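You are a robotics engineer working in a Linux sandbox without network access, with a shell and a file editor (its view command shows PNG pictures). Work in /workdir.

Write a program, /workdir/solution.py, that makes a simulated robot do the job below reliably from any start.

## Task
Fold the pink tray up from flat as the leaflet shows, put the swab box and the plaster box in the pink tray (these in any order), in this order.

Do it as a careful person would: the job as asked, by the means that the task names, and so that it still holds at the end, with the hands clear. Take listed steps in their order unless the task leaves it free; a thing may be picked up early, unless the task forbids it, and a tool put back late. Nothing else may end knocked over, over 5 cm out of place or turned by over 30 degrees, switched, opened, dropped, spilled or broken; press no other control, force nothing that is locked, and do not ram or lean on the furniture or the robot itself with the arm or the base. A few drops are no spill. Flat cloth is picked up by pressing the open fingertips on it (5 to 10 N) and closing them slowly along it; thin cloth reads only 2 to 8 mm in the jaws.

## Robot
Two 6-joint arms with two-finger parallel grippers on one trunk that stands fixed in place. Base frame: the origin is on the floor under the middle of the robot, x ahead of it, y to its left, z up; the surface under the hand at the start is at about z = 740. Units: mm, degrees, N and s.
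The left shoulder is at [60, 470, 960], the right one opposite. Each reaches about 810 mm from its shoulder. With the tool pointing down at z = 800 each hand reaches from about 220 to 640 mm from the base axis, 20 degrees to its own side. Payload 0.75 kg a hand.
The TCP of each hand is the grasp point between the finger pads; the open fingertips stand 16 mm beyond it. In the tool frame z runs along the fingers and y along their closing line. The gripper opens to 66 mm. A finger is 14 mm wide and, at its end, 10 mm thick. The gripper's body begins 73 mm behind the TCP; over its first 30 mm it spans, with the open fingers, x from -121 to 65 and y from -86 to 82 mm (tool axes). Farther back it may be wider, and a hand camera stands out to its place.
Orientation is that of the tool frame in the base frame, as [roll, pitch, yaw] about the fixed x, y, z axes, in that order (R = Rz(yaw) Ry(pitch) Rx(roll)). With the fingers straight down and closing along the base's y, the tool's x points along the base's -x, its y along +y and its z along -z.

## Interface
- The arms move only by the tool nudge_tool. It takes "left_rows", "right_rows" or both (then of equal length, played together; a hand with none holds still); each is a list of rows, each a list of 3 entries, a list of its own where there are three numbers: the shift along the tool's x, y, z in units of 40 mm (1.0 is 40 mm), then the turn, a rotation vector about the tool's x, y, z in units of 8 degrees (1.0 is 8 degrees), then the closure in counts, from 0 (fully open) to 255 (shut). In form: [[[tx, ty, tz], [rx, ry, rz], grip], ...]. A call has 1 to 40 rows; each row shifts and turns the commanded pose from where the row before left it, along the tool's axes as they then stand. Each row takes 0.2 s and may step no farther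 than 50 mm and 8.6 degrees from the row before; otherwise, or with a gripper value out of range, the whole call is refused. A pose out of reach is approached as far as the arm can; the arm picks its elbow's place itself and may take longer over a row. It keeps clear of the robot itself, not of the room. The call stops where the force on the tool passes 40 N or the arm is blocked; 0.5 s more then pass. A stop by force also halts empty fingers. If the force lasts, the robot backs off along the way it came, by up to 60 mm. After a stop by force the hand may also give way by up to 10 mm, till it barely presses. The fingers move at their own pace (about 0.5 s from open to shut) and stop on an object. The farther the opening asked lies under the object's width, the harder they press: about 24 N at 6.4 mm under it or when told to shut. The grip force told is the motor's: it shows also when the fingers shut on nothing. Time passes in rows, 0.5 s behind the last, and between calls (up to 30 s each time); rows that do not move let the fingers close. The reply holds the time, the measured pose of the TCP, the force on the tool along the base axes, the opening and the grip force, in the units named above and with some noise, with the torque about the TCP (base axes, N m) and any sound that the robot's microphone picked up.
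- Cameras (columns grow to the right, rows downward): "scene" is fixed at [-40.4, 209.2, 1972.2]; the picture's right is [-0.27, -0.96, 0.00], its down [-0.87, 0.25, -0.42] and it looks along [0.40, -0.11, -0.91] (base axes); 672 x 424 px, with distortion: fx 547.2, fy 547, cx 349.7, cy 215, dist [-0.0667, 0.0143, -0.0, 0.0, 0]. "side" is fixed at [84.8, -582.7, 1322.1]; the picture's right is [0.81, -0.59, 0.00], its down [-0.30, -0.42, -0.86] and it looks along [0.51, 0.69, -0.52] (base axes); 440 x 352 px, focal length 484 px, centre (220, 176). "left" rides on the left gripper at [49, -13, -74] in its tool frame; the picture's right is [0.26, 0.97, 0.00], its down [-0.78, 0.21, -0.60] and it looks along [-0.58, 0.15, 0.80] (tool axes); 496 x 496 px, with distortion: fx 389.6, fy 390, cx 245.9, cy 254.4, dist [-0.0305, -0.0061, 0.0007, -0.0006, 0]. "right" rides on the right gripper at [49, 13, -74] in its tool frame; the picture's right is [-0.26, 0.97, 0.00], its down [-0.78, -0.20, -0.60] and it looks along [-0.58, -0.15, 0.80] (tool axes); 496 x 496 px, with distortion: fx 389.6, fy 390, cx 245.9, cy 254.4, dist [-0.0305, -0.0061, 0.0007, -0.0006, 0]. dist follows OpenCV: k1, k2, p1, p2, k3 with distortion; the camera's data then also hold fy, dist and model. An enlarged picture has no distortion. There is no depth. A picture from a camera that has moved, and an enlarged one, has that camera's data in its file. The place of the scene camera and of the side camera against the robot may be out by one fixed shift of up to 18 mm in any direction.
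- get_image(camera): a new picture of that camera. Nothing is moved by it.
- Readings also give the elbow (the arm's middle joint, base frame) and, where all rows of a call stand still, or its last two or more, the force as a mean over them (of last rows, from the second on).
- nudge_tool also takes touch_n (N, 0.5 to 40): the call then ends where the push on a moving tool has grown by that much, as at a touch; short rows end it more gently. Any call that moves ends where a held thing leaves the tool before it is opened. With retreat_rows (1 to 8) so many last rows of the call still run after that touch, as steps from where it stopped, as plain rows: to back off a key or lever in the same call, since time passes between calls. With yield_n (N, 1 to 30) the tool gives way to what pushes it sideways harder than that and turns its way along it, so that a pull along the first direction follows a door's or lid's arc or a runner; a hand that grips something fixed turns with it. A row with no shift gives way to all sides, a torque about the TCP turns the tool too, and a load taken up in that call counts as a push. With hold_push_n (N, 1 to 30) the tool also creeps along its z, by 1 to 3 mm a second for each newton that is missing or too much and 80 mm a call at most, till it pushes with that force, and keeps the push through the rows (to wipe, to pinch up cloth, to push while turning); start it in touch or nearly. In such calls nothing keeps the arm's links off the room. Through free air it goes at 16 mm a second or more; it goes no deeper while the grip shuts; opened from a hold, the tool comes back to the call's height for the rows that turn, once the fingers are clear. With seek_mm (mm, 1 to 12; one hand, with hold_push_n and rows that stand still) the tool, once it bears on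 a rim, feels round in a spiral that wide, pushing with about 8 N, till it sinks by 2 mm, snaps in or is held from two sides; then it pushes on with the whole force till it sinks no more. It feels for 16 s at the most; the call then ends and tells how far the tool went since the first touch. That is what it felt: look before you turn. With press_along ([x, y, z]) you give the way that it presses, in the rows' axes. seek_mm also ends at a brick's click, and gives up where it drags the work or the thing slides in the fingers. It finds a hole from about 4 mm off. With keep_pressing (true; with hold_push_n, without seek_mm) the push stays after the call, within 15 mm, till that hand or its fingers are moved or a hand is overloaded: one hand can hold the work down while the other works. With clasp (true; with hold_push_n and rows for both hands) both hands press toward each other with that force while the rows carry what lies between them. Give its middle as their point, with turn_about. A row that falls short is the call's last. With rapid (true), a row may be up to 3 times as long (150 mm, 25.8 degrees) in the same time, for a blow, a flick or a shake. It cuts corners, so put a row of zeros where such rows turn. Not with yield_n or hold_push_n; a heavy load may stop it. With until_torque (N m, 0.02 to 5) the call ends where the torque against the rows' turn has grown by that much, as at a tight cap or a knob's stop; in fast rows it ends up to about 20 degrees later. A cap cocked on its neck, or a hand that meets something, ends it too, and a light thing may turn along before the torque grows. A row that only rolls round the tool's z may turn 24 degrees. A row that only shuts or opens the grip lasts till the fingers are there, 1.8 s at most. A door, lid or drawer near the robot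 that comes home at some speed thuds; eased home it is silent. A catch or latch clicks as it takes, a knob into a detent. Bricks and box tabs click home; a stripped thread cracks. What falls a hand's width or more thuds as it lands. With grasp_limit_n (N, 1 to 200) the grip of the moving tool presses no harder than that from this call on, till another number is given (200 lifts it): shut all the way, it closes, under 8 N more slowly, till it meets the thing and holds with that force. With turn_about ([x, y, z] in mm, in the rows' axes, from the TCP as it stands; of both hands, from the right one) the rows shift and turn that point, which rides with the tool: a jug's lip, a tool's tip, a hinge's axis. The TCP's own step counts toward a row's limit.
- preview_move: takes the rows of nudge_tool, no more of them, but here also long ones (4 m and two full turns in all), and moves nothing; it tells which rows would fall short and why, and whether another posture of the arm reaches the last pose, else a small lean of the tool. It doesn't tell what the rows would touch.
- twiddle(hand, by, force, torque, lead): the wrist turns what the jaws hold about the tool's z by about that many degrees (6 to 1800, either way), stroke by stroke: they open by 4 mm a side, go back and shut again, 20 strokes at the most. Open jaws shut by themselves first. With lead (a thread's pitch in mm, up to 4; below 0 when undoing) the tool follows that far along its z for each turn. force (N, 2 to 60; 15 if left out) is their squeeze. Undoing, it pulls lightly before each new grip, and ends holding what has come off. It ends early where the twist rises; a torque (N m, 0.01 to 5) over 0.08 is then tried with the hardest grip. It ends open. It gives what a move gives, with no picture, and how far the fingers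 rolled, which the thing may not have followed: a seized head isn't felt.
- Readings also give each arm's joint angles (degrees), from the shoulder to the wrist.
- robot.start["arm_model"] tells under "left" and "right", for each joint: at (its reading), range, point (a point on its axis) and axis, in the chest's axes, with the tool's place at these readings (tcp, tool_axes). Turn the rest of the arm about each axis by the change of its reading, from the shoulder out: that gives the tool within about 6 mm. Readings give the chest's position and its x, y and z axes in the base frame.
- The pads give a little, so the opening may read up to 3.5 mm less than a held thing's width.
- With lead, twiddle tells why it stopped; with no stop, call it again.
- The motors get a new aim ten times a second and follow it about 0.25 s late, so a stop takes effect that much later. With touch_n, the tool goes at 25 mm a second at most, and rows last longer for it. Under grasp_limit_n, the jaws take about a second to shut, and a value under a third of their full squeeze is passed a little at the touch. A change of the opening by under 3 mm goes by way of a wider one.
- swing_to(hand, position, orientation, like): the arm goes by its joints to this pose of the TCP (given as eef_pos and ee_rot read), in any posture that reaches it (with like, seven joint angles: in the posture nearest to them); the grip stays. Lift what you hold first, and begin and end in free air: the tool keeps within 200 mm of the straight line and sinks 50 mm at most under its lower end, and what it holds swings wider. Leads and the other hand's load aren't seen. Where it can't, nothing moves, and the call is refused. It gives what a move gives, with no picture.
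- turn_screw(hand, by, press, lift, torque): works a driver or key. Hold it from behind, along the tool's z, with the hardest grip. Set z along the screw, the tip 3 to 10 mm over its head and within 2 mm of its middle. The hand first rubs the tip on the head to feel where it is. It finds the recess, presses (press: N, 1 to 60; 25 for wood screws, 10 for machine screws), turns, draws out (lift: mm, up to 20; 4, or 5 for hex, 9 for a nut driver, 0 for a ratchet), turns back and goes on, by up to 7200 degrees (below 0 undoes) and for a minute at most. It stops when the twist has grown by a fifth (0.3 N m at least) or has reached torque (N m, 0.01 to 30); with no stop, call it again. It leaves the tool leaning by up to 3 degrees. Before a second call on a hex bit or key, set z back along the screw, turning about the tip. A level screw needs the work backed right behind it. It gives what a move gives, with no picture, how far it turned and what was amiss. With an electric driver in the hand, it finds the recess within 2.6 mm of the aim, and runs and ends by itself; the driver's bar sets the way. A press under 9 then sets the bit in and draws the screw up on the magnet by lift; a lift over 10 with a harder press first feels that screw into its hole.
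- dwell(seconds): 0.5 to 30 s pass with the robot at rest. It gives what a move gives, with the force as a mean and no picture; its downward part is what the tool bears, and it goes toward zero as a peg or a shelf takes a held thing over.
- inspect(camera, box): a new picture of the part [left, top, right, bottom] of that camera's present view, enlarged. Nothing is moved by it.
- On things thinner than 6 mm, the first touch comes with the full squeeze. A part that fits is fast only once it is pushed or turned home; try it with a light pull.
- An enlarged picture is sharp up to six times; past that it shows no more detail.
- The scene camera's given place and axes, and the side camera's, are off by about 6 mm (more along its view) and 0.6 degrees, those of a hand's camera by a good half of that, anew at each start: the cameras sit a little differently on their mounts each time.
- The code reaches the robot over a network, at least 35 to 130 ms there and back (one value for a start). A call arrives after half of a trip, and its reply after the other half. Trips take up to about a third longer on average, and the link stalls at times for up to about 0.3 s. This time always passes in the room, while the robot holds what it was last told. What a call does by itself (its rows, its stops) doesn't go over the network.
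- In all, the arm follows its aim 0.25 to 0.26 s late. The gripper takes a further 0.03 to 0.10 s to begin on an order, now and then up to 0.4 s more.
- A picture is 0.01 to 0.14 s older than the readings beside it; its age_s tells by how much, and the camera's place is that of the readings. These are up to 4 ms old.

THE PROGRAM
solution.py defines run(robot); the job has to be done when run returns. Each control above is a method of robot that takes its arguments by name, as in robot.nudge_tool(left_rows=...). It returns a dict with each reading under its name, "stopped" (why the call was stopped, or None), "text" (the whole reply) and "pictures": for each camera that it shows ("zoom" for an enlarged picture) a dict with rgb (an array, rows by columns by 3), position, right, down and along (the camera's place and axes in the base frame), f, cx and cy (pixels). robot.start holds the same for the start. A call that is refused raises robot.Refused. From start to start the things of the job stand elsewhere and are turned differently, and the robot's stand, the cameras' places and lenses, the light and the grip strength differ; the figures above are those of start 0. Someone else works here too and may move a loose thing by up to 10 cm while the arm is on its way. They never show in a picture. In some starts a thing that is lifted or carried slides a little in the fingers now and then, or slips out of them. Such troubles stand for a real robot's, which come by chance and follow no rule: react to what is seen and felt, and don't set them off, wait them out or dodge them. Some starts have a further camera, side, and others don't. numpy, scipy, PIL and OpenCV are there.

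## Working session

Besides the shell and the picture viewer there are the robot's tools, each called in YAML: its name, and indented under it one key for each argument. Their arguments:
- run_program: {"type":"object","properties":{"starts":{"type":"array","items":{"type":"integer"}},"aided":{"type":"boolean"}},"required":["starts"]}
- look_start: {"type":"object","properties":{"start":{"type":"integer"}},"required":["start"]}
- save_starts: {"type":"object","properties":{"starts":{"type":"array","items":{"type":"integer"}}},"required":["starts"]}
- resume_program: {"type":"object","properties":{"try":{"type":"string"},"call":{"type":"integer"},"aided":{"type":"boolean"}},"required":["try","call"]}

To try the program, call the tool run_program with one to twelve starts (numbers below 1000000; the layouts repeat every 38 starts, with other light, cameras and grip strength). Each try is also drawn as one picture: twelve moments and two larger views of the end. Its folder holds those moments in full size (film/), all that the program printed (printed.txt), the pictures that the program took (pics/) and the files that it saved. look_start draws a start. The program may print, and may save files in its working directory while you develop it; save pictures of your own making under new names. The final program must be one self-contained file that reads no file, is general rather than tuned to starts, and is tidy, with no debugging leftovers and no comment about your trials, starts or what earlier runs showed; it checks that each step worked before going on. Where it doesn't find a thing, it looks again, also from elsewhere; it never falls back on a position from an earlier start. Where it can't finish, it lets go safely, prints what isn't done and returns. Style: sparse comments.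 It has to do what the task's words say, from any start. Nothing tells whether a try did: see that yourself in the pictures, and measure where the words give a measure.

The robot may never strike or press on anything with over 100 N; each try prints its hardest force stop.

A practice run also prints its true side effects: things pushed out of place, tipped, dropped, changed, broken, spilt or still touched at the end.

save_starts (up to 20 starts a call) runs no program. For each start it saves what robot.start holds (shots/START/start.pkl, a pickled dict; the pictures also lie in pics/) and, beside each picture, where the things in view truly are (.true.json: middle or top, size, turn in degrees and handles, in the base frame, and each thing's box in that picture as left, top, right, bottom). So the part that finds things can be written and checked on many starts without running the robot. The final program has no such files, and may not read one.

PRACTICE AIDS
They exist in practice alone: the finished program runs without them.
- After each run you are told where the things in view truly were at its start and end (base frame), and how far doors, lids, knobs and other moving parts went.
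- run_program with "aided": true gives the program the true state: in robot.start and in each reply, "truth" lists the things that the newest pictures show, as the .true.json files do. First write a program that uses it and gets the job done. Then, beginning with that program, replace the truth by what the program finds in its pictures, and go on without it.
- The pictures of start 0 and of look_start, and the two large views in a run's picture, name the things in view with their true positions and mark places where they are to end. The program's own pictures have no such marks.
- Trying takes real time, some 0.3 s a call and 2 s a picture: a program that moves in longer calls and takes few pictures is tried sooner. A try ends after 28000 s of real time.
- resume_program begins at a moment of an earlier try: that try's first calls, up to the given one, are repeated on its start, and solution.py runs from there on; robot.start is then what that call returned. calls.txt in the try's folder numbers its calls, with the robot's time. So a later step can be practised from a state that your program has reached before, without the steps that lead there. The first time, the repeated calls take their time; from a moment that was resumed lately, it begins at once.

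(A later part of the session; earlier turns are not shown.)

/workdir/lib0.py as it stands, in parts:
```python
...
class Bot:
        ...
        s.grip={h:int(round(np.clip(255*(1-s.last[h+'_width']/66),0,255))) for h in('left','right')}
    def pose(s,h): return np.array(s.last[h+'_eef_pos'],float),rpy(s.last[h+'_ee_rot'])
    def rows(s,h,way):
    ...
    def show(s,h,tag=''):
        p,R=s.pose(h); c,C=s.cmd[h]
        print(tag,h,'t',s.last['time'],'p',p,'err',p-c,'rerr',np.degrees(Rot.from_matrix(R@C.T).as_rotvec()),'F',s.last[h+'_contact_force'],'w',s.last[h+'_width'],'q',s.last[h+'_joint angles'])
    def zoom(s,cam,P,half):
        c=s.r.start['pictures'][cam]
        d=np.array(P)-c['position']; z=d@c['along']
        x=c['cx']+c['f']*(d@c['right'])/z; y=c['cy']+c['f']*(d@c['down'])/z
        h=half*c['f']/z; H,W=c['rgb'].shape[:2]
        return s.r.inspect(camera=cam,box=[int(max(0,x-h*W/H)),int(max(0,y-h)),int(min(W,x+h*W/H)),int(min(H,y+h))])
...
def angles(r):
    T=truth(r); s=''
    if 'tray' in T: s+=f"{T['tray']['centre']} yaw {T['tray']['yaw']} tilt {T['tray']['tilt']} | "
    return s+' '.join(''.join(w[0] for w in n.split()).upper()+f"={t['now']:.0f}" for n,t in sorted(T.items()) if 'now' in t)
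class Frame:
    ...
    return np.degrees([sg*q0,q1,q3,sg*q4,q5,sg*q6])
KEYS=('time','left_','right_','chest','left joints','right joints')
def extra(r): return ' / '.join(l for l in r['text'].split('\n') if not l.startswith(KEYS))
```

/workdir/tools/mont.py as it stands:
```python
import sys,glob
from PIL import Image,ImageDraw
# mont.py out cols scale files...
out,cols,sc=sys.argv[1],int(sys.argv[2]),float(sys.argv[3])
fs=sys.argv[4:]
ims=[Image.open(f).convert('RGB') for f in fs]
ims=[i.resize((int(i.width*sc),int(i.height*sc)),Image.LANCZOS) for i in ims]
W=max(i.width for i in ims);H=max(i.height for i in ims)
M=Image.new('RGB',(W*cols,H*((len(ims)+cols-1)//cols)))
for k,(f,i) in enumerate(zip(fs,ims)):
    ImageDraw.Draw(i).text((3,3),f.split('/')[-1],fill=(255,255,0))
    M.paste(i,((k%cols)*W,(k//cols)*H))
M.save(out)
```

run_program:
  starts: [35,5]

```text
start 35: the program crashed; ended at 109 s after 43 calls; force stops 0; side effects: none; picture: runs/008_start35/film.png
truly, at the start (base frame, mm): pink tray middle [347.0, 49.0, 741.0], turned -86.0 degrees; swab box middle [551.0, 192.0, 758.0], turned -23.0 degrees; pink tray inside top [351.0, 49.0, 742.0], turned -86.0 degrees; plaster box middle [548.0, -106.0, 758.0], turned -126.0 degrees; pink tray left outer wall middle [340.0, 163.0, 741.0], turned to 0.0 degrees (shut 90.0, open 0.0); pink tray left back ear middle [423.0, 169.0, 741.0], turned to 0.0 degrees (shut 90.0, open 0.0); pink tray left wall top middle [339.0, 189.0, 741.0], turned to 0.0 degrees (shut 90.0, open 0.0); pink tray left inner wall middle [337.0, 214.0, 741.0], turned to 0.0 degrees (shut 90.0, open 0.0); pink tray left front ear middle [257.0, 158.0, 741.0], turned to 0.0 degrees (shut 90.0, open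 0.0); pink tray back wall middle [432.0, 54.0, 741.0], turned to -0.0 degrees (shut 90.0, open 0.0); pink tray front wall middle [263.0, 43.0, 741.0], turned to 0.0 degrees (shut 90.0, open 0.0); sale burst middle [480.0, 425.0, 812.0], turned -90.0 degrees; pink tray right front ear middle [272.0, -71.0, 741.0], turned to 0.0 degrees (shut 90.0, open 0.0); pink tray right outer wall middle [354.0, -66.0, 741.0], turned to 0.0 degrees (shut 90.0, open 0.0); pink tray right wall top middle [356.0, -91.0, 741.0], turned to 0.0 degrees (shut 90.0, open 0.0); pink tray right inner wall middle [358.0, -117.0, 741.0], turned to 0.0 degrees (shut 90.0, open 0.0)
truly, at the end (base frame, mm): pink tray middle [347.0, 49.0, 741.0], turned -86.0 degrees; swab box middle [551.0, 192.0, 758.0], turned -23.0 degrees; pink tray inside top [351.0, 49.0, 742.0], turned -86.0 degrees; plaster box middle [548.0, -106.0, 758.0], turned -126.0 degrees; pink tray right front ear middle [272.0, -71.0, 741.0], turned to 0.0 degrees (shut 90.0, open 0.0); pink tray left back ear middle [423.0, 169.0, 741.0], turned to 0.0 degrees (shut 90.0, open 0.0); pink tray right inner wall middle [358.0, -117.0, 741.0], turned to 0.0 degrees (shut 90.0, open 0.0); pink tray right wall top middle [356.0, -91.0, 741.0], turned to 0.0 degrees (shut 90.0, open 0.0); pink tray right outer wall middle [354.0, -66.0, 741.0], turned to 0.0 degrees (shut 90.0, open 0.0); pink tray back wall middle [432.0, 54.0, 741.0], turned to -0.0 degrees (shut 90.0, open 0.0); pink tray left outer wall middle [340.0, 163.0, 741.0], turned to 0.0 degrees (shut 90.0, open 0.0); pink tray left wall top middle [339.0, 189.0, 741.0], turned to 0.0 degrees (shut 90.0, open 0.0); pink tray left inner wall middle [337.0, 214.0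, 741.0], turned to 0.0 degrees (shut 90.0, open 0.0); pink tray right back ear middle [437.0, -61.0, 741.0], turned to 0.0 degrees (shut 90.0, open 0.0); pink tray front wall middle [263.0, 43.0, 741.0], turned to 0.0 degrees (shut 90.0, open 0.0); pink tray left front ear middle [257.0, 158.0, 741.0], turned to 0.0 degrees (shut 90.0, open 0.0)
truly, parts that move: pink tray left outer wall turns from 90 (shut) to 0 (open) degrees: 0 at the start, 0 to 0 on the way, 0 at the end; pink tray left back ear turns from 90 (shut) to 0 (open) degrees: 0 at the start, 0 to 0 on the way, 0 at the end; pink tray left wall top turns from 90 (shut) to 0 (open) degrees: 0 at the start, 0 to 0 on the way, 0 at the end; pink tray left inner wall turns from 90 (shut) to 0 (open) degrees: 0 at the start, 0 to 0 on the way, 0 at the end; pink tray left front ear turns from 90 (shut) to 0 (open) degrees: 0 at the start, 0 to 0 on the way, 0 at the end; pink tray back wall turns from 90 (shut) to 0 (open) degrees: -0 at the start, -0 to -0 on the way, -0 at the end; pink tray front wall turns from 90 (shut) to 0 (open) degrees: 0 at the start, 0 to 0 on the way, 0 at the end; pink tray right front ear turns from 90 (shut) to 0 (open) degrees: 0 at the start, 0 to 0 on the way, 0 at the end
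Traceback (most recent call last):
  File "solution.py", line 15, in run
    b.play(**w)
    ~~~~~~^^^^^
  File "/workdir/lib0.py", line 31, in play
    s.last=s.r.nudge_tool(**{h+'_rows':s.rows(h,x[i:i+40]) for h,x in w.items()},**kw)
           ~~~~~~~~~~~~~~^^^^^^^^^^^^^^^^^^^^^^^^^^^^^^^^^^^^^^^^^^^^^^^^^^^^^^^^^^^^^
Refused: row 1 steps farther than a row can; nothing moved

start 5: the program crashed; ended at 108 s after 43 calls; force stops 0; side effects: none; picture: runs/008_start5/film.png
truly, at the start (base frame, mm): pink tray middle [388.0, -109.0, 741.0], turned -85.0 degrees; swab box middle [585.0, 66.0, 758.0], turned -7.0 degrees; pink tray inside top [392.0, -109.0, 742.0], turned -85.0 degrees; plaster box middle [600.0, -97.0, 758.0], turned 159.0 degrees; pink tray left inner wall middle [373.0, 56.0, 741.0], turned to 0.0 degrees (shut 90.0, open 0.0); pink tray left wall top middle [375.0, 31.0, 741.0], turned to 0.0 degrees (shut 90.0, open 0.0); pink tray left outer wall middle [378.0, 5.0, 741.0], turned to 0.0 degrees (shut 90.0, open 0.0); pink tray left front ear middle [295.0, -2.0, 741.0], turned to 0.0 degrees (shut 90.0, open 0.0); pink tray right outer wall middle [398.0, -223.0, 741.0], turned to 0.0 degrees (shut 90.0, open 0.0); pink tray right front ear middle [316.0, -231.0, 741.0], turned to 0.0 degrees (shut 90.0, open 0.0); pink tray right wall top middle [401.0, -249.0, 741.0], turned to 0.0 degrees (shut 90.0, open 0.0); pink tray right inner wall middle [403.0, -274.0, 741.0], turned to 0.0 degrees (shut 90.0, open 0.0); pink tray left back ear middle [460.0, 13.0, 741.0], turned to 0.0 degrees (shut 90.0, open 0.0); pink tray front wall middle [304.0, -117.0, 741.0], turned to 0.0 degrees (shut 90.0, open 0.0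); pink tray right back ear middle [481.0, -216.0, 741.0], turned to 0.0 degrees (shut 90.0, open 0.0); pink tray back wall middle [472.0, -101.0, 741.0], turned to -0.0 degrees (shut 90.0, open 0.0)
truly, at the end (base frame, mm): pink tray middle [388.0, -109.0, 741.0], turned -85.0 degrees; swab box middle [585.0, 66.0, 758.0], turned -7.0 degrees; pink tray inside top [392.0, -109.0, 742.0], turned -85.0 degrees; plaster box middle [600.0, -97.0, 758.0], turned 159.0 degrees; pink tray front wall middle [304.0, -117.0, 741.0], turned to 0.0 degrees (shut 90.0, open 0.0); sale burst middle [529.0, 275.0, 812.0], turned -90.0 degrees; pink tray right front ear middle [316.0, -231.0, 741.0], turned to 0.0 degrees (shut 90.0, open 0.0); pink tray left front ear middle [295.0, -2.0, 741.0], turned to 0.0 degrees (shut 90.0, open 0.0); pink tray left inner wall middle [373.0, 56.0, 741.0], turned to 0.0 degrees (shut 90.0, open 0.0); pink tray right outer wall middle [398.0, -223.0, 741.0], turned to 0.0 degrees (shut 90.0, open 0.0); pink tray left back ear middle [460.0, 13.0, 741.0], turned to 0.0 degrees (shut 90.0, open 0.0); pink tray left wall top middle [375.0, 31.0, 741.0], turned to 0.0 degrees (shut 90.0, open 0.0); pink tray left outer wall middle [378.0, 5.0, 741.0], turned to 0.0 degrees (shut 90.0, open 0.0); pink tray right wall top middle [401.0, -249.0, 741.0], turned to 0.0 degrees (shut 90.0, open 0.0); figure two tile middle [336.0, 303.0, 776.0], turned -90.0 degrees; pink tray back wall middle [472.0, -101.0, 741.0], turned to -0.0 degrees (shut 90.0, open 0.0)
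truly, parts that move: pink tray left inner wall turns from 90 (shut) to 0 (open) degrees: 0 at the start, 0 to 0 on the way, 0 at the end; pink tray left wall top turns from 90 (shut) to 0 (open) degrees: 0 at the start, 0 to 0 on the way, 0 at the end; pink tray left outer wall turns from 90 (shut) to 0 (open) degrees: 0 at the start, 0 to 0 on the way, 0 at the end; pink tray left front ear turns from 90 (shut) to 0 (open) degrees: 0 at the start, 0 to 0 on the way, 0 at the end; pink tray right outer wall turns from 90 (shut) to 0 (open) degrees: 0 at the start, 0 to 0 on the way, 0 at the end; pink tray right front ear turns from 90 (shut) to 0 (open) degrees: 0 at the start, 0 to 0 on the way, 0 at the end; pink tray right wall top turns from 90 (shut) to 0 (open) degrees: 0 at the start, 0 to 0 on the way, 0 at the end; pink tray right inner wall turns from 90 (shut) to 0 (open) degrees: 0 at the start, 0 to 0 on the way, 0 at the end
Traceback (most recent call last):
  File "solution.py", line 15, in run
    b.play(**w)
    ~~~~~~^^^^^
  File "/workdir/lib0.py", line 31, in play
    s.last=s.r.nudge_tool(**{h+'_rows':s.rows(h,x[i:i+40]) for h,x in w.items()},**kw)
           ~~~~~~~~~~~~~~^^^^^^^^^^^^^^^^^^^^^^^^^^^^^^^^^^^^^^^^^^^^^^^^^^^^^^^^^^^^^
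Refused: row 1 steps farther than a row can; nothing moved
```

```bash
cd /workdir; cat > mot.py <<'E'
import numpy as np
from scipy.spatial.transform import Rotation as Rot
np.set_printoptions(precision=1, suppress=True, linewidth=170)
X,Y,Z=np.eye(3)
DOWN=np.diag([-1.,1,-1])
def rot(axis,deg): return Rot.from_rotvec(np.asarray(axis,float)/np.linalg.norm(axis)*np.radians(deg)).as_matrix()
def rotvec(R): return np.degrees(Rot.from_matrix(R).as_rotvec())
def unvec(v): return Rot.from_rotvec(np.radians(v)).as_matrix()
def rpy(a): return Rot.from_euler('xyz',a,degrees=True).as_matrix()
def tool(az,tilt,roll=0): return rot(Z,az)@rot(Y,-tilt)@DOWN@rot(Z,roll)
def _rz(a): c,s=np.cos(a),np.sin(a); return np.array([[c,-s,0],[s,c,0],[0,0,1]])
def _ry(a): c,s=np.cos(a),np.sin(a); return np.array([[c,0,s],[0,1,0],[-s,0,c]])
SH={'left':np.array([60.,470,960]),'right':np.array([60.,-470,960])}
def fk(h,q):
    q=np.radians(q); R=_rz(q[0])@_ry(q[1]); p=SH[h]+R@[59.5,0,300]; R=R@_ry(q[2]); p=p+300*R[:,2]
    R=R@_rz(q[3])@_ry(q[4])@_rz(q[5]); return p+199.8*R[:,2],R
def ik(h,p,R):
    w=p-199.8*R[:,2]-SH[h]; q0=np.arctan2(w[1],w[0]); r=np.hypot(w[0],w[1])
    a,b=np.hypot(59.5,300),300.; off=np.arctan2(59.5,300); c=(r*r+w[2]**2-a*a-b*b)/(2*a*b)
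    if abs(c)>1: raise ValueError(f'{h} hand cannot reach {p}')
    e=np.arccos(c); q1=np.arctan2(r,w[2])-np.arctan2(b*np.sin(e),a+b*np.cos(e))-off; q2=e+off
    M=(_rz(q0)@_ry(q1+q2)).T@R
    return np.degrees([q0,q1,q2,np.arctan2(M[1,2],M[0,2]),np.arccos(np.clip(M[2,2],-1,1)),np.arctan2(M[2,1],-M[2,0])])
def closure(w): return int(round(np.clip(255*(1-w/66),0,255)))
class Arm:
    def __init__(s,h,r):
        s.h=h; s.read(r); s.cmd=s.q.copy(); s.aim=s.q.copy(); s.lean=np.zeros(6)
        s.bias=np.array([0,-.4,0,0,0,0.]); s.play=np.array([.15,1.1,.5,.35,.3,.25]); s.grip=closure(s.width); s.log=[]
    def read(s,r):
        h=s.h; s.p=np.array(r[h+'_eef_pos'],float); s.R=rpy(r[h+'_ee_rot']); s.q=ik(h,s.p,s.R); s.F=np.array(r[h+'_contact_force']); s.width=r[h+'_width']
    def line(s,tip,R=None,w=None,at=(0,0,16),step=25,turn=6,n=None,frm=None):
        at=np.array(at,float); p0,R0=frm[:2] if frm else fk(s.h,s.aim); t0=p0+R0@at
        tip=t0 if tip is None else np.array(tip,float); R=R0 if R is None else R; rv=rotvec(R0.T@R)
        g=(frm[2] if frm else s.grip) if w is None else closure(w)
        n=max(n or 1,int(np.ceil(max(np.linalg.norm(tip-t0)/step,np.linalg.norm(rv)/turn)))); out=[]
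        for k in range(1,n+1):
            Q=R0@unvec(rv*k/n); out.append((t0+(tip-t0)*k/n-Q@at,Q,g))
        return out
    def rows(s,way):
        out=[]
        for p,R,g in way:
            q=ik(s.h,p,R); s.lean=np.clip(s.lean+(q-s.aim)/.1,-1,1); s.aim=q; c=q+s.bias+s.play*s.lean
            (p0,R0),(p1,R1)=fk(s.h,s.cmd),fk(s.h,c); s.cmd=c; s.grip=g
            out.append([(R0.T@(p1-p0)/40).tolist(),(rotvec(R0.T@R1)/8).tolist(),g])
        return out
    def tip(s,at=(0,0,16)): return s.p+s.R@np.array(at,float)
KEYS=('time','left_','right_','chest','left joints','right joints')
class Bot:
    def __init__(s,robot):
        s.r=robot; s.last=robot.start; s.L=Arm('left',s.last); s.R=Arm('right',s.last)
    def play(s,ways,**kw):
        n=max(map(len,ways.values()))
        for i in range(0,n,40):
            q0={a:a.q for a in ways}
            s.last=s.r.nudge_tool(**{a.h+'_rows':a.rows((w+[w[-1]]*(n-len(w)))[i:i+40]) for a,w in ways.items()},**kw)
            s.L.read(s.last); s.R.read(s.last)
            for a in ways: a.log.append((a.cmd,a.q,a.q-q0[a],a.lean,a.F))
            ex=' / '.join(l for l in s.last['text'].split('\n') if not l.startswith(KEYS))
            if ex or s.last['stopped']: print('TEXT',ex,s.last['stopped'])
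    def go(s,a,*x,kw={},**k): s.play({a:a.line(*x,**k)},**kw)
    def zoom(s,cam,P,half):
        c=s.pic0[cam] if hasattr(s,'pic0') else s.r.start['pictures'][cam]
        d=np.array(P)-c['position']; z=d@c['along']
        x=c['cx']+c['f']*(d@c['right'])/z; y=c['cy']+c['f']*(d@c['down'])/z
        h=half*c['f']/z; H,W=c['rgb'].shape[:2]
        r=s.r.inspect(camera=cam,box=[int(max(0,x-h*W/H)),int(max(0,y-h)),int(min(W,x+h*W/H)),int(min(H,y+h))]); s.seen=r; return r['pictures']['zoom']
def truth(r): return {t['name'].replace('pink tray ','').replace('pink ',''):t for t in r.get('truth',[])}
def angles(r):
    T=truth(r); s=''
    if 'tray' in T: s+=f"{T['tray']['centre']} {T['tray']['yaw']} t{T['tray']['tilt']} | ".replace('.0','')
    return s+' '.join(''.join(w[0] for w in n.split()).upper()+f"={t['now']:.0f}" for n,t in sorted(T.items()) if abs(t.get('now',0))>.9)
class Frame:
    def __init__(s,c,yaw): s.c=np.array([c[0],c[1],740.]); s.yaw=yaw; s.R=rot(Z,yaw)
    def __call__(s,u,v,z): return s.c+s.R@np.array([u,v,z],float)
    def inv(s,p): return s.R.T@(p-s.c)
def tray_frame(r):
    t=truth(r)['tray']; y=t['yaw']
    return Frame(t['centre'],y if y<0 else y-180)
E
cat > solution.py <<'E'
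import sys,os,pickle; sys.path.insert(0,'/workdir')
from mot import *
def run(robot):
    sys.stdout=open('log.txt','w',buffering=1)
    b=Bot(robot); L,R=b.L,b.R; F=tray_frame(robot.start)
    b.play({L:L.line(F(-60,0,60),tool(-90,20,-90),0),R:R.line(F(210,0,60),DOWN,0)})
    b.go(L,F(-60,0,10),step=10); print(F.inv(L.tip()),L.F)
    b.go(L,F(-60,0,-2),step=4); print(F.inv(L.tip()),L.F)
    def trial(name,Rt,w,at,edge,d,half,zt):
        F=tray_frame(b.last); e=np.array(edge+(0,),float); d=np.array(d+(0,),float); print(name)
        def mv(s,z,step=2):
            b.go(R,F(*(e+d*(s-half)+[0,0,z])),Rt,w,at,step=step); t=F.inv(R.tip(at))
            print(f'  {s},{z}: s={(t-e)@d+half:.1f} z={t[2]:.1f} Fn={-R.F@F.R@d:.1f} Fz={R.F[2]:.1f}',angles(b.last))
        b.go(R,F(*(e+d*(-14-half)+[0,0,40])),Rt,w,at); b.go(R,F(*(e+d*(-14-half)+[0,0,10])),Rt,w,at,step=8)
        mv(-14,zt); mv(-4,zt); mv(4,zt); mv(9,zt); mv(9,zt+6); mv(10,zt+14)
        b.zoom('side',F(*e)+[0,0,15],60)
        mv(-20,20,5); b.go(R,F(*(e+d*(-20-half)+[0,0,60])),Rt,w,at)
    az=F.yaw+180
    trial('outer 0',tool(az,0,90),0,(0,0,16),(188.8,0),(-1,0),8,-1)
    trial('outer 15',tool(az,15,90),0,(0,0,16),(188.8,0),(-1,0),8,0)
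    trial('pad 6',tool(az,6,90),66,(0,-33,16),(188.8,0),(-1,0),0,-1)
    trial('side 0',tool(az,0,0),0,(0,0,16),(188.8,0),(-1,0),7,-1)
    trial('side 15',tool(az,15,0),0,(0,0,16),(188.8,0),(-1,0),7,1)
    pickle.dump((L.log,R.log),open('rec.pkl','wb'))
E
```

```text
(no output)
```

run_program:
  starts: [35]
  aided: true

```text
start 35: the program ran to its end; ended at 80 s after 58 calls; force stops 0; side effects: st tray is still touched; picture: runs/009_start35/film.png
truly, at the start (base frame, mm): pink tray middle [347.0, 49.0, 741.0], turned -86.0 degrees; swab box middle [551.0, 192.0, 758.0], turned -23.0 degrees; pink tray inside top [351.0, 49.0, 742.0], turned -86.0 degrees; plaster box middle [548.0, -106.0, 758.0], turned -126.0 degrees; pink tray left outer wall middle [340.0, 163.0, 741.0], turned to 0.0 degrees (shut 90.0, open 0.0); pink tray left back ear middle [423.0, 169.0, 741.0], turned to 0.0 degrees (shut 90.0, open 0.0); pink tray left wall top middle [339.0, 189.0, 741.0], turned to 0.0 degrees (shut 90.0, open 0.0); pink tray left inner wall middle [337.0, 214.0, 741.0], turned to 0.0 degrees (shut 90.0, open 0.0); pink tray left front ear middle [257.0, 158.0, 741.0], turned to 0.0 degrees (shut 90.0, open 0.0); pink tray back wall middle [432.0, 54.0, 741.0], turned to -0.0 degrees (shut 90.0, open 0.0); pink tray front wall middle [263.0, 43.0, 741.0], turned to 0.0 degrees (shut 90.0, open 0.0); sale burst middle [480.0, 425.0, 812.0], turned -90.0 degrees; pink tray right front ear middle [272.0, -71.0, 741.0], turned to 0.0 degrees (shut 90.0, open 0.0); pink tray right outer wall middle [354.0, -66.0, 741.0], turned to 0.0 degrees (shut 90.0, open 0.0); pink tray right wall top middle [356.0, -91.0, 741.0], turned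 to 0.0 degrees (shut 90.0, open 0.0); pink tray right inner wall middle [358.0, -117.0, 741.0], turned to 0.0 degrees (shut 90.0, open 0.0)
truly, at the end (base frame, mm): pink tray middle [354.0, 56.0, 741.0], turned -85.0 degrees; swab box middle [551.0, 192.0, 758.0], turned -23.0 degrees; pink tray inside top [358.0, 56.0, 742.0], turned -85.0 degrees; plaster box middle [548.0, -106.0, 758.0], turned -126.0 degrees; pink tray left outer wall middle [344.0, 170.0, 741.0], turned to 0.2 degrees (shut 90.0, open 0.0); pink tray left wall top middle [342.0, 195.0, 741.0], turned to -0.0 degrees (shut 90.0, open 0.0); pink tray right inner wall middle [368.0, -110.0, 741.0], turned to 0.0 degrees (shut 90.0, open 0.0); pink tray left back ear middle [427.0, 177.0, 741.0], turned to 0.2 degrees (shut 90.0, open 0.0); pink tray left front ear middle [262.0, 163.0, 741.0], turned to 0.1 degrees (shut 90.0, open 0.0); pink tray back wall middle [438.0, 63.0, 741.0], turned to 0.3 degrees (shut 90.0, open 0.0); pink tray front wall middle [269.0, 49.0, 741.0], turned to 0.2 degrees (shut 90.0, open 0.0); pink tray right wall top middle [365.0, -84.0, 741.0], turned to -0.0 degrees (shut 90.0, open 0.0); pink tray left inner wall middle [340.0, 221.0, 741.0], turned to -0.0 degrees (shut 90.0, open 0.0); pink tray right outer wall middle [363.0, -59.0, 741.0], turned to 0.0 degrees (shut 90.0, open 0.0); pink tray right front ear middle [281.0, -66.0, 741.0], turned to 0.5 degrees (shut 90.0, open 0.0); pink tray right back ear middle [446.0, -52.0, 741.0], turned to 0.4 degrees (shut 90.0, open 0.0)
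truly, parts that move: pink tray left outer wall turns from 90 (shut) to 0 (open) degrees: 0 at the start, 0 to 0.2 on the way, 0.2 at the end; pink tray left back ear turns from 90 (shut) to 0 (open) degrees: 0 at the start, 0 to 0.2 on the way, 0.2 at the end; pink tray left wall top turns from 90 (shut) to 0 (open) degrees: 0 at the start, 0 to 0 on the way, -0 at the end; pink tray left inner wall turns from 90 (shut) to 0 (open) degrees: 0 at the start, 0 to 0 on the way, -0 at the end; pink tray left front ear turns from 90 (shut) to 0 (open) degrees: 0 at the start, 0 to 0.2 on the way, 0.1 at the end; pink tray back wall turns from 90 (shut) to 0 (open) degrees: -0 at the start, -0 to 0.3 on the way, 0.3 at the end; pink tray front wall turns from 90 (shut) to 0 (open) degrees: 0 at the start, 0 to 0.2 on the way, 0.2 at the end; pink tray right front ear turns from 90 (shut) to 0 (open) degrees: 0 at the start, 0 to 0.5 on the way, 0.5 at the end
```

```bash
cd /workdir; d=$(ls -d runs/* | tail -1); cat $d/log.txt; python3 tools/mont.py view/z.png 5 0.8 $d/pics/*zoom.png
```

```text
[-60.5  -1.   10.9] [-0.3  0.7  2. ]
[-58.5  -0.3   2.4] [-3.5  4.7  9.2]
outer 0
  -14,-1: s=-14.6 z=-0.2 Fn=2.2 Fz=7.2 [350, 45, 741] -86 t0 | 
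  -4,-1: s=-7.0 z=0.0 Fn=9.3 Fz=6.8 [350, 45, 741] -86 t0 | 
  4,-1: s=-6.2 z=-0.2 Fn=16.2 Fz=10.5 [350, 45, 741] -86 t0 | 
  9,-1: s=-5.0 z=-0.1 Fn=20.8 Fz=14.0 [351, 46, 741] -86 t0 | 
  9,5: s=-2.4 z=1.0 Fn=12.0 Fz=-2.7 [352, 49, 741] -86 t0 | 
  10,13: s=-1.0 z=9.5 Fn=10.8 Fz=-1.5 [352, 49, 741] -86 t0 | RIW=6 RWT=6
  -20,20: s=-18.5 z=21.1 Fn=-2.5 Fz=-2.9 [351, 49, 741] -87 t0 | 
outer 15
  -14,0: s=-13.2 z=2.2 Fn=5.9 Fz=11.7 [351, 48, 741] -87 t0 | 
  -4,0: s=-5.7 z=2.1 Fn=6.7 Fz=6.3 [351, 48, 741] -87 t0 | 
  4,0: s=2.6 z=2.2 Fn=7.3 Fz=5.8 [351, 48, 741] -87 t0 | 
  9,0: s=6.9 z=2.3 Fn=5.7 Fz=5.7 [351, 48, 741] -87 t0 | 
  9,6: s=13.1 z=9.3 Fn=-1.4 Fz=-2.0 [351, 48, 741] -87 t0 | 
  10,14: s=12.7 z=17.3 Fn=0.2 Fz=-2.8 [351, 48, 741] -87 t0 | 
  -20,20: s=-17.1 z=22.0 Fn=-2.9 Fz=-2.2 [351, 48, 741] -87 t0 | 
pad 6
  -14,-1: s=-11.7 z=1.1 Fn=1.6 Fz=7.4 [351, 48, 741] -87 t0 | 
  -4,-1: s=-5.9 z=1.3 Fn=7.6 Fz=5.6 [351, 48, 741] -87 t0 | 
  4,-1: s=-5.5 z=0.8 Fn=15.4 Fz=9.4 [351, 48, 741] -87 t0 | 
  9,-1: s=-5.3 z=0.8 Fn=19.8 Fz=14.3 [351, 48, 741] -87 t0 | 
  9,5: s=-0.0 z=3.3 Fn=8.4 Fz=-2.0 [353, 53, 741] -86 t0 | RIW=1 RWT=1
  10,13: s=11.6 z=14.2 Fn=-0.1 Fz=-2.5 [352, 53, 741] -86 t0 | RIW=1
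  -20,20: s=-18.0 z=19.8 Fn=-2.2 Fz=-1.9 [352, 53, 741] -86 t0 | RIW=1
side 0
  -14,-1: s=-14.4 z=-0.1 Fn=1.7 Fz=5.9 [352, 53, 741] -86 t0 | 
  -4,-1: s=-5.6 z=-0.2 Fn=6.5 Fz=4.5 [352, 52, 741] -86 t0 | 
  4,-1: s=-5.5 z=-0.2 Fn=17.1 Fz=10.2 [353, 53, 741] -86 t0 | 
  9,-1: s=-4.8 z=0.0 Fn=21.6 Fz=12.8 [353, 53, 741] -86 t0 | 
  9,5: s=-2.4 z=1.8 Fn=9.8 Fz=-1.7 [354, 56, 741] -85 t0 | RIW=2 RWT=2
  10,13: s=-0.9 z=10.0 Fn=9.6 Fz=-1.7 [354, 56, 741] -85 t0 | RIW=7 RWT=7
  -20,20: s=-18.8 z=20.6 Fn=-2.8 Fz=-2.1 [354, 56, 741] -85 t0 | 
side 15
  -14,1: s=-12.5 z=1.7 Fn=2.5 Fz=5.2 [354, 56, 741] -85 t0 | 
  -4,1: s=-1.7 z=1.8 Fn=2.2 Fz=1.0 [354, 56, 741] -85 t0 | 
  4,1: s=5.4 z=2.5 Fn=2.8 Fz=1.0 [354, 56, 741] -85 t0 | 
  9,1: s=7.7 z=2.6 Fn=5.0 Fz=4.3 [354, 56, 741] -85 t0 | 
  9,7: s=11.1 z=9.1 Fn=0.5 Fz=-2.1 [354, 56, 741] -85 t0 | 
  10,15: s=12.3 z=16.7 Fn=-0.2 Fz=-1.8 [354, 56, 741] -85 t0 | 
  -20,20: s=-16.4 z=21.6 Fn=-3.0 Fz=-1.6 [354, 56, 741] -85 t0 | 
```

```bash
cd /workdir
cat > solution.py <<'E'
import sys,os,pickle; sys.path.insert(0,'/workdir')
from mot import *
def run(robot):
    sys.stdout=open('log.txt','w',buffering=1)
    b=Bot(robot); L,R=b.L,b.R; F=tray_frame(robot.start)
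    Rt=tool(F.yaw+90,0,90); U=70; H=10
    b.play({L:L.line(F(-70,20,60),tool(F.yaw,25,-90),0),R:R.line(F(U,-130,60),Rt,0)})
    b.go(L,F(-70,20,12),step=10); print(F.inv(L.tip()),L.F)
    b.go(L,F(-70,20,0),step=4); print(F.inv(L.tip()),L.F)
    F=tray_frame(b.last)
    def mv(v,z,step=3,say=True):
        b.go(R,F(U,v-H,z),step=step); t=F.inv(R.tip())
        if say: print(f'  {v:.0f},{z:.0f}: v={t[1]+H:.1f} z={t[2]:.1f} Fn={-R.F@F.R@Y:.1f} Fz={R.F[2]:.1f}',angles(b.last))
    mv(-120,10,10); mv(-120,1); mv(-110,1); mv(-102,1)
    for ph in(10,20,30,45,60):
        a=np.radians(ph); mv(-61-(47-5)*np.cos(a),47*np.sin(a))
    b.zoom('side',F(40,-70,30),100)
    def rel():
        t=F.inv(R.tip()); mv(t[1]+H-15,t[2]+3,5,False); mv(-115,22,6)
        for s in(1,4): b.last=robot.dwell(seconds=s); print('   dwell',angles(b.last))
    mv(-72,38); mv(-61,34); rel()
    b.zoom('side',F(40,-70,30),100)
    mv(-85,22,5); mv(-70,30); mv(-45,30); rel()
    mv(-85,22,5); mv(-70,30); mv(-45,30); mv(-35,20); rel()
    b.zoom('side',F(40,-70,30),100)
    mv(-85,22,5); mv(-70,30); mv(-45,30); mv(-35,20); mv(-32,8);b.zoom('side',F(40,-70,30),100);  b.last=robot.dwell(seconds=3); mv(-35,20); rel()
    b.zoom('side',F(40,-70,30),100)
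    b.last=robot.dwell(seconds=30); print('   dwell',angles(b.last))
    pickle.dump((L.log,R.log),open('rec.pkl','wb'))
E
```

```text
(no output)
```

run_program:
  starts: [26]
  aided: true

```text
start 26: the program ran to its end; ended at 119 s after 50 calls; force stops 0; side effects: st tray is still touched; picture: runs/010_start26/film.png
truly, at the start (base frame, mm): pink tray middle [366.0, 109.0, 741.0], turned -53.0 degrees; swab box middle [545.0, 125.0, 758.0], turned -59.0 degrees; pink tray inside top [370.0, 111.0, 742.0], turned -53.0 degrees; plaster box middle [507.0, -159.0, 758.0], turned -20.0 degrees; sale burst middle [479.0, 425.0, 812.0], turned -90.0 degrees; pink tray left back ear middle [364.0, 250.0, 741.0], turned to 0.0 degrees (shut 90.0, open 0.0); pink tray back wall middle [434.0, 160.0, 741.0], turned to -0.0 degrees (shut 90.0, open 0.0); pink tray right front ear middle [369.0, -33.0, 741.0], turned to 0.0 degrees (shut 90.0, open 0.0); pink tray left outer wall middle [298.0, 200.0, 741.0], turned to 0.0 degrees (shut 90.0, open 0.0); pink tray left wall top middle [282.0, 221.0, 741.0], turned to 0.0 degrees (shut 90.0, open 0.0); pink tray left inner wall middle [267.0, 241.0, 741.0], turned to 0.0 degrees (shut 90.0, open 0.0); pink tray right wall top middle [451.0, -3.0, 741.0], turned to 0.0 degrees (shut 90.0, open 0.0); pink tray right inner wall middle [466.0, -24.0, 741.0], turned to 0.0 degrees (shut 90.0, open 0.0); pink tray right outer wall middle [435.0, 17.0, 741.0], turned to 0.0 degrees (shut 90.0, open 0.0); pink tray front wall middle [299.0, 58.0, 741.0], turned to 0.0 degrees (shut 90.0, open 0.0); figure two tile middle [286.0, 453.0, 776.0], turned -90.0 degrees
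truly, at the end (base frame, mm): pink tray middle [372.0, 104.0, 741.0], turned -53.0 degrees; swab box middle [545.0, 125.0, 758.0], turned -59.0 degrees; pink tray inside top [375.0, 107.0, 742.0], turned -53.0 degrees; plaster box middle [507.0, -159.0, 758.0], turned -20.0 degrees; pink tray left outer wall middle [303.0, 196.0, 741.0], turned to 0.0 degrees (shut 90.0, open 0.0); pink tray left wall top middle [287.0, 217.0, 741.0], turned to -0.0 degrees (shut 90.0, open 0.0); pink tray left back ear middle [369.0, 246.0, 741.0], turned to 0.0 degrees (shut 90.0, open 0.0); pink tray front wall middle [304.0, 54.0, 741.0], turned to 0.0 degrees (shut 90.0, open 0.0); pink tray right front ear middle [374.0, -37.0, 741.0], turned to -0.0 degrees (shut 90.0, open 0.0); pink tray left inner wall middle [272.0, 237.0, 741.0], turned to -0.0 degrees (shut 90.0, open 0.0); pink tray back wall middle [439.0, 155.0, 741.0], turned to 0.0 degrees (shut 90.0, open 0.0); pink tray left front ear middle [236.0, 147.0, 741.0], turned to 0.0 degrees (shut 90.0, open 0.0); pink tray right outer wall middle [440.0, 13.0, 741.0], turned to -0.0 degrees (shut 90.0, open 0.0); pink tray right wall top middle [456.0, -8.0, 741.0], turned to -0.0 degrees (shut 90.0, open 0.0); pink tray right inner wall middle [471.0, -28.0, 741.0], turned to -0.0 degrees (shut 90.0, open 0.0); pink tray right back ear middle [507.0, 62.0, 741.0], turned to -0.0 degrees (shut 90.0, open 0.0)
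truly, parts that move: pink tray left back ear turns from 90 (shut) to 0 (open) degrees: 0 at the start, 0 to 0 on the way, 0 at the end; pink tray back wall turns from 90 (shut) to 0 (open) degrees: -0 at the start, -0 to -0 on the way, 0 at the end; pink tray right front ear turns from 90 (shut) to 0 (open) degrees: 0 at the start, 0 to 0 on the way, -0 at the end; pink tray left outer wall turns from 90 (shut) to 0 (open) degrees: 0 at the start, 0 to 0 on the way, 0 at the end; pink tray left wall top turns from 90 (shut) to 0 (open) degrees: 0 at the start, 0 to 0 on the way, -0 at the end; pink tray left inner wall turns from 90 (shut) to 0 (open) degrees: 0 at the start, 0 to 0 on the way, -0 at the end; pink tray right wall top turns from 90 (shut) to 0 (open) degrees: 0 at the start, 0 to 0 on the way, -0 at the end; pink tray right inner wall turns from 90 (shut) to 0 (open) degrees: 0 at the start, 0 to 0 on the way, -0 at the end
```

```bash
cd /workdir; d=$(ls -d runs/* | tail -1); cat $d/log.txt; python3 tools/mont.py view/z.png 5 0.8 $d/pics/*zoom.png
```

```text
[-71.3  20.   13.2] [-0.5  2.   1.7]
[-67.2  22.1   4.6] [-3.1  3.1  5.9]
  -120,10: v=-119.5 z=9.4 Fn=-1.0 Fz=1.3 [370, 106, 741] -53 t0 | 
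  -120,1: v=-120.0 z=-0.4 Fn=0.2 Fz=1.6 [370, 105, 741] -53 t0 | 
  -110,1: v=-108.9 z=1.8 Fn=4.7 Fz=1.3 [371, 105, 741] -53 t0 | 
  -102,1: v=-101.7 z=1.5 Fn=6.0 Fz=1.4 [371, 105, 741] -53 t0 | 
  -102,8: v=-101.8 z=6.9 Fn=-4.8 Fz=-1.7 [371, 105, 741] -53 t0 | 
  -100,16: v=-100.8 z=14.1 Fn=-0.1 Fz=-1.7 [371, 105, 741] -53 t0 | 
  -97,23: v=-97.5 z=21.8 Fn=0.2 Fz=-2.3 [371, 105, 741] -53 t0 | 
  -91,33: v=-89.4 z=33.6 Fn=5.0 Fz=0.4 [371, 105, 741] -53 t0 | 
  -82,41: v=-80.4 z=40.7 Fn=6.8 Fz=0.8 [371, 105, 741] -53 t0 | 
  -72,38: v=-71.3 z=38.1 Fn=4.4 Fz=0.8 [371, 105, 741] -53 t0 | 
  -61,34: v=-61.1 z=33.4 Fn=6.9 Fz=0.8 [371, 105, 741] -53 t0 | 
  -115,22: v=-114.8 z=19.6 Fn=-5.4 Fz=-2.0 [371, 105, 741] -53 t0 | 
   dwell [371, 105, 741] -53 t0 | 
   dwell [371, 105, 741] -53 t0 | 
  -85,22: v=-84.0 z=22.1 Fn=4.9 Fz=0.6 [371, 105, 741] -53 t0 | 
  -70,30: v=-69.3 z=30.1 Fn=7.2 Fz=0.7 [371, 105, 741] -53 t0 | 
  -45,30: v=-44.0 z=30.0 Fn=7.9 Fz=1.3 [371, 105, 741] -53 t0 | 
  -115,22: v=-114.2 z=20.4 Fn=-5.0 Fz=-2.6 [371, 105, 741] -53 t0 | 
   dwell [371, 105, 741] -53 t0 | 
   dwell [371, 105, 741] -53 t0 | 
  -85,22: v=-84.4 z=22.1 Fn=6.2 Fz=1.1 [371, 105, 741] -53 t0 | 
  -70,30: v=-68.9 z=29.0 Fn=6.2 Fz=1.3 [371, 105, 741] -53 t0 | 
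  -45,30: v=-43.0 z=29.2 Fn=7.5 Fz=0.6 [371, 105, 741] -53 t0 | 
  -35,20: v=-33.0 z=19.5 Fn=7.6 Fz=1.2 [371, 105, 741] -53 t0 | 
  -115,22: v=-113.8 z=19.5 Fn=-4.9 Fz=-0.7 [371, 105, 741] -53 t0 | 
   dwell [371, 104, 741] -53 t0 | 
   dwell [371, 104, 741] -53 t0 | 
  -85,22: v=-83.6 z=22.8 Fn=5.8 Fz=1.2 [371, 104, 741] -53 t0 | 
  -70,30: v=-68.2 z=29.7 Fn=7.0 Fz=0.3 [371, 104, 741] -53 t0 | 
  -45,30: v=-43.4 z=29.1 Fn=7.1 Fz=1.1 [371, 104, 741] -53 t0 | 
  -35,20: v=-32.6 z=19.6 Fn=8.4 Fz=1.6 [371, 104, 741] -53 t0 | 
  -32,8: v=-27.2 z=10.1 Fn=3.2 Fz=0.7 [371, 104, 741] -53 t0 | 
  -35,20: v=-33.9 z=14.3 Fn=-9.1 Fz=-1.8 [371, 104, 741] -53 t0 | 
  -115,22: v=-113.7 z=20.0 Fn=-5.5 Fz=-2.0 [371, 104, 741] -53 t0 | 
   dwell [371, 104, 741] -53 t0 | 
   dwell [371, 104, 741] -53 t0 | 
   dwell [372, 104, 741] -53 t0 | 
```

View /workdir/view/z.png

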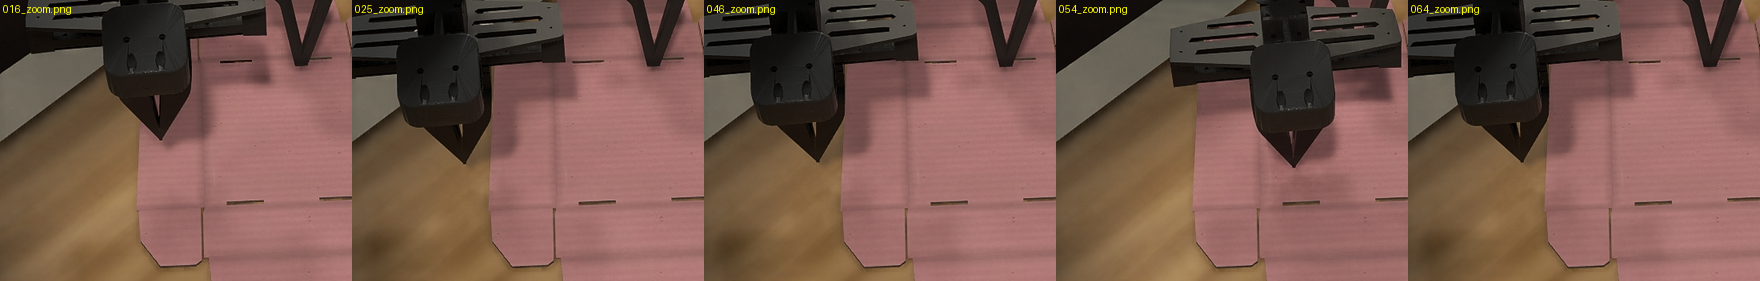

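```bash
cd /workdir; cat >> mot.py <<'E'
def touch(b,a,at=(0,0,16),sink=2.5,step=2.5,limit=30):
    p,R=fk(a.h,a.aim); t=p+R@np.array(at,float); z=t[2]
    while z>t[2]-limit:
        z-=step; before=a.tip(at)[2]; b.go(a,[t[0],t[1],z],at=at,step=2)
        if a.tip(at)[2]-z>sink and before-a.tip(at)[2]<step/2 and a.F[2]>3.5: return a.tip(at)[2]
    return None
E
python3 - <<'E'
s=open('/workdir/solution.py').read()
s=s.replace("b.go(L,F(-70,20,0),step=4);","touch(b,L,sink=4);")
s=s.replace("F(U,v-H,z),step=step); t=F.inv(R.tip())\n","F(U,v-H,z+z0),step=step); t=F.inv(R.tip())-[0,0,z0]\n")
s=s.replace("mv(-120,10,10); mv(-120,1); mv(-110,1); mv(-102,1)","z0=0; mv(-120,8,10); z0=touch(b,R)-740; print('z0',z0,R.F); mv(-120,-1); mv(-110,-1); mv(-102,-1)")
s=s.replace("t[2]+3,5,False","t[2]-z0+3,5,False")
open('/workdir/solution.py','w').write(s)
E
```

```text
(no output)
```

run_program:
  starts: [26]
  aided: true

```text
start 26: the program ran to its end; ended at 127 s after 59 calls; force stops 0; side effects: st tray is still touched; picture: runs/011_start26/film.png
truly, at the start (base frame, mm): pink tray middle [366.0, 109.0, 741.0], turned -53.0 degrees; swab box middle [545.0, 125.0, 758.0], turned -59.0 degrees; pink tray inside top [370.0, 111.0, 742.0], turned -53.0 degrees; plaster box middle [507.0, -159.0, 758.0], turned -20.0 degrees; sale burst middle [479.0, 425.0, 812.0], turned -90.0 degrees; pink tray left back ear middle [364.0, 250.0, 741.0], turned to 0.0 degrees (shut 90.0, open 0.0); pink tray back wall middle [434.0, 160.0, 741.0], turned to -0.0 degrees (shut 90.0, open 0.0); pink tray right front ear middle [369.0, -33.0, 741.0], turned to 0.0 degrees (shut 90.0, open 0.0); pink tray left outer wall middle [298.0, 200.0, 741.0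], turned to 0.0 degrees (shut 90.0, open 0.0); pink tray left wall top middle [282.0, 221.0, 741.0], turned to 0.0 degrees (shut 90.0, open 0.0); pink tray left inner wall middle [267.0, 241.0, 741.0], turned to 0.0 degrees (shut 90.0, open 0.0); pink tray right wall top middle [451.0, -3.0, 741.0], turned to 0.0 degrees (shut 90.0, open 0.0); pink tray right inner wall middle [466.0, -24.0, 741.0], turned to 0.0 degrees (shut 90.0, open 0.0); pink tray right outer wall middle [435.0, 17.0, 741.0], turned to 0.0 degrees (shut 90.0, open 0.0); pink tray front wall middle [299.0, 58.0, 741.0], turned to 0.0 degrees (shut 90.0, open 0.0); figure two tile middle [286.0, 453.0, 776.0], turned -90.0 degrees
truly, at the end (base frame, mm): pink tray middle [374.0, 105.0, 741.0], turned -52.0 degrees; swab box middle [549.0, 128.0, 758.0], turned -59.0 degrees; pink tray inside top [377.0, 108.0, 742.0], turned -52.0 degrees; plaster box middle [507.0, -159.0, 758.0], turned -20.0 degrees; pink tray left outer wall middle [303.0, 195.0, 741.0], turned to 0.4 degrees (shut 90.0, open 0.0); pink tray left wall top middle [287.0, 215.0, 741.0], turned to -0.0 degrees (shut 90.0, open 0.0); pink tray left back ear middle [368.0, 247.0, 741.0], turned to 0.4 degrees (shut 90.0, open 0.0); pink tray front wall middle [307.0, 53.0, 741.0], turned to 0.8 degrees (shut 90.0, open 0.0); pink tray right front ear middle [380.0, -37.0, 741.0], turned to -0.0 degrees (shut 90.0, open 0.0); pink tray left inner wall middle [271.0, 235.0, 742.0], turned to -0.0 degrees (shut 90.0, open 0.0); pink tray back wall middle [440.0, 158.0, 741.0], turned to 0.0 degrees (shut 90.0, open 0.0); pink tray left front ear middle [237.0, 144.0, 741.0], turned to 0.2 degrees (shut 90.0, open 0.0); pink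 tray right outer wall middle [445.0, 15.0, 741.0], turned to 0.0 degrees (shut 90.0, open 0.0); pink tray right wall top middle [461.0, -5.0, 741.0], turned to -0.0 degrees (shut 90.0, open 0.0); pink tray right inner wall middle [477.0, -25.0, 741.0], turned to -0.0 degrees (shut 90.0, open 0.0); pink tray right back ear middle [510.0, 66.0, 741.0], turned to 0.3 degrees (shut 90.0, open 0.0)
truly, parts that move: pink tray left back ear turns from 90 (shut) to 0 (open) degrees: 0 at the start, 0 to 0.5 on the way, 0.4 at the end; pink tray back wall turns from 90 (shut) to 0 (open) degrees: -0 at the start, -0 to -0 on the way, 0 at the end; pink tray right front ear turns from 90 (shut) to 0 (open) degrees: 0 at the start, 0 to 0 on the way, -0 at the end; pink tray left outer wall turns from 90 (shut) to 0 (open) degrees: 0 at the start, 0 to 0.5 on the way, 0.4 at the end; pink tray left wall top turns from 90 (shut) to 0 (open) degrees: 0 at the start, 0 to 0 on the way, -0 at the end; pink tray left inner wall turns from 90 (shut) to 0 (open) degrees: 0 at the start, 0 to 0 on the way, -0 at the end; pink tray right wall top turns from 90 (shut) to 0 (open) degrees: 0 at the start, 0 to 0 on the way, -0 at the end; pink tray right inner wall turns from 90 (shut) to 0 (open) degrees: 0 at the start, 0 to 0 on the way, -0 at the end
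```

```bash
cd /workdir; d=$(ls -d runs/* | tail -1); cat $d/log.txt; python3 tools/mont.py view/z.png 5 0.8 $d/pics/*zoom.png
```

```text
[-69.7  21.3  14.1] [0.4 1.6 1.4]
[-66.5  22.3   4.7] [-2.8  4.7  7.9]
  -120,8: v=-119.1 z=8.8 Fn=-1.6 Fz=1.1 [370, 105, 741] -53 t0 | 
z0 -1.2996100912862403 [-3.8 -8.   9.2]
  -120,-1: v=-120.4 z=0.1 Fn=-2.2 Fz=-1.7 [370, 105, 741] -53 t0 | 
  -110,-1: v=-109.9 z=0.1 Fn=7.5 Fz=4.5 [370, 105, 741] -53 t0 | 
  -102,-1: v=-105.7 z=0.0 Fn=12.0 Fz=7.5 [372, 105, 741] -53 t0 | 
  -102,8: v=-103.2 z=4.2 Fn=-4.9 Fz=-3.4 [373, 106, 742] -52 t0 | FW=3
  -100,16: v=-99.9 z=13.9 Fn=0.7 Fz=-2.1 [373, 106, 741] -52 t0 | FW=1
  -97,23: v=-97.4 z=21.1 Fn=0.9 Fz=-2.4 [373, 106, 741] -52 t0 | FW=1
  -91,33: v=-89.9 z=33.6 Fn=5.4 Fz=-0.2 [373, 106, 741] -52 t0 | FW=1
  -82,41: v=-81.4 z=40.5 Fn=5.9 Fz=0.9 [373, 106, 741] -52 t0 | FW=1
  -72,38: v=-71.4 z=38.3 Fn=5.6 Fz=1.0 [374, 106, 741] -52 t0 | 
  -61,34: v=-60.1 z=33.1 Fn=6.8 Fz=-0.2 [374, 106, 741] -52 t0 | 
  -115,22: v=-114.2 z=19.2 Fn=-4.8 Fz=-0.9 [374, 106, 741] -52 t0 | 
   dwell [374, 106, 741] -52 t0 | 
   dwell [374, 106, 741] -52 t0 | 
  -85,22: v=-83.8 z=21.8 Fn=4.7 Fz=1.0 [374, 106, 741] -52 t0 | 
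  -70,30: v=-67.9 z=29.4 Fn=5.8 Fz=0.9 [374, 106, 741] -52 t0 | 
  -45,30: v=-43.2 z=29.2 Fn=7.5 Fz=0.0 [374, 106, 741] -52 t0 | 
  -115,22: v=-113.2 z=18.4 Fn=-5.5 Fz=-1.1 [374, 106, 741] -52 t0 | 
   dwell [374, 106, 741] -52 t0 | 
   dwell [374, 106, 741] -52 t0 | 
  -85,22: v=-82.8 z=22.2 Fn=5.6 Fz=1.4 [374, 106, 741] -52 t0 | 
  -70,30: v=-67.9 z=29.1 Fn=7.0 Fz=0.5 [374, 106, 741] -52 t0 | 
  -45,30: v=-43.0 z=28.7 Fn=7.8 Fz=0.8 [374, 105, 741] -52 t0 | 
  -35,20: v=-34.2 z=18.9 Fn=8.0 Fz=1.3 [374, 105, 741] -52 t0 | 
  -115,22: v=-113.6 z=18.9 Fn=-4.7 Fz=-1.7 [374, 105, 741] -52 t0 | 
   dwell [374, 105, 741] -52 t0 | 
   dwell [374, 105, 741] -52 t0 | 
  -85,22: v=-82.4 z=21.5 Fn=5.9 Fz=1.2 [374, 105, 741] -52 t0 | 
  -70,30: v=-67.5 z=29.1 Fn=6.3 Fz=0.4 [374, 105, 741] -52 t0 | 
  -45,30: v=-41.8 z=28.5 Fn=6.6 Fz=0.5 [374, 105, 741] -52 t0 | 
  -35,20: v=-31.9 z=18.3 Fn=8.3 Fz=1.3 [374, 105, 741] -52 t0 | 
  -32,8: v=-28.4 z=6.8 Fn=6.6 Fz=0.9 [374, 105, 741] -52 t0 | 
  -35,20: v=-34.7 z=13.1 Fn=-8.8 Fz=-2.3 [374, 105, 741] -52 t0 | 
  -115,22: v=-111.8 z=18.0 Fn=-5.8 Fz=-2.5 [374, 105, 741] -52 t0 | 
   dwell [374, 105, 741] -52 t0 | 
   dwell [374, 105, 741] -52 t0 | 
   dwell [374, 105, 741] -52 t0 | 
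```

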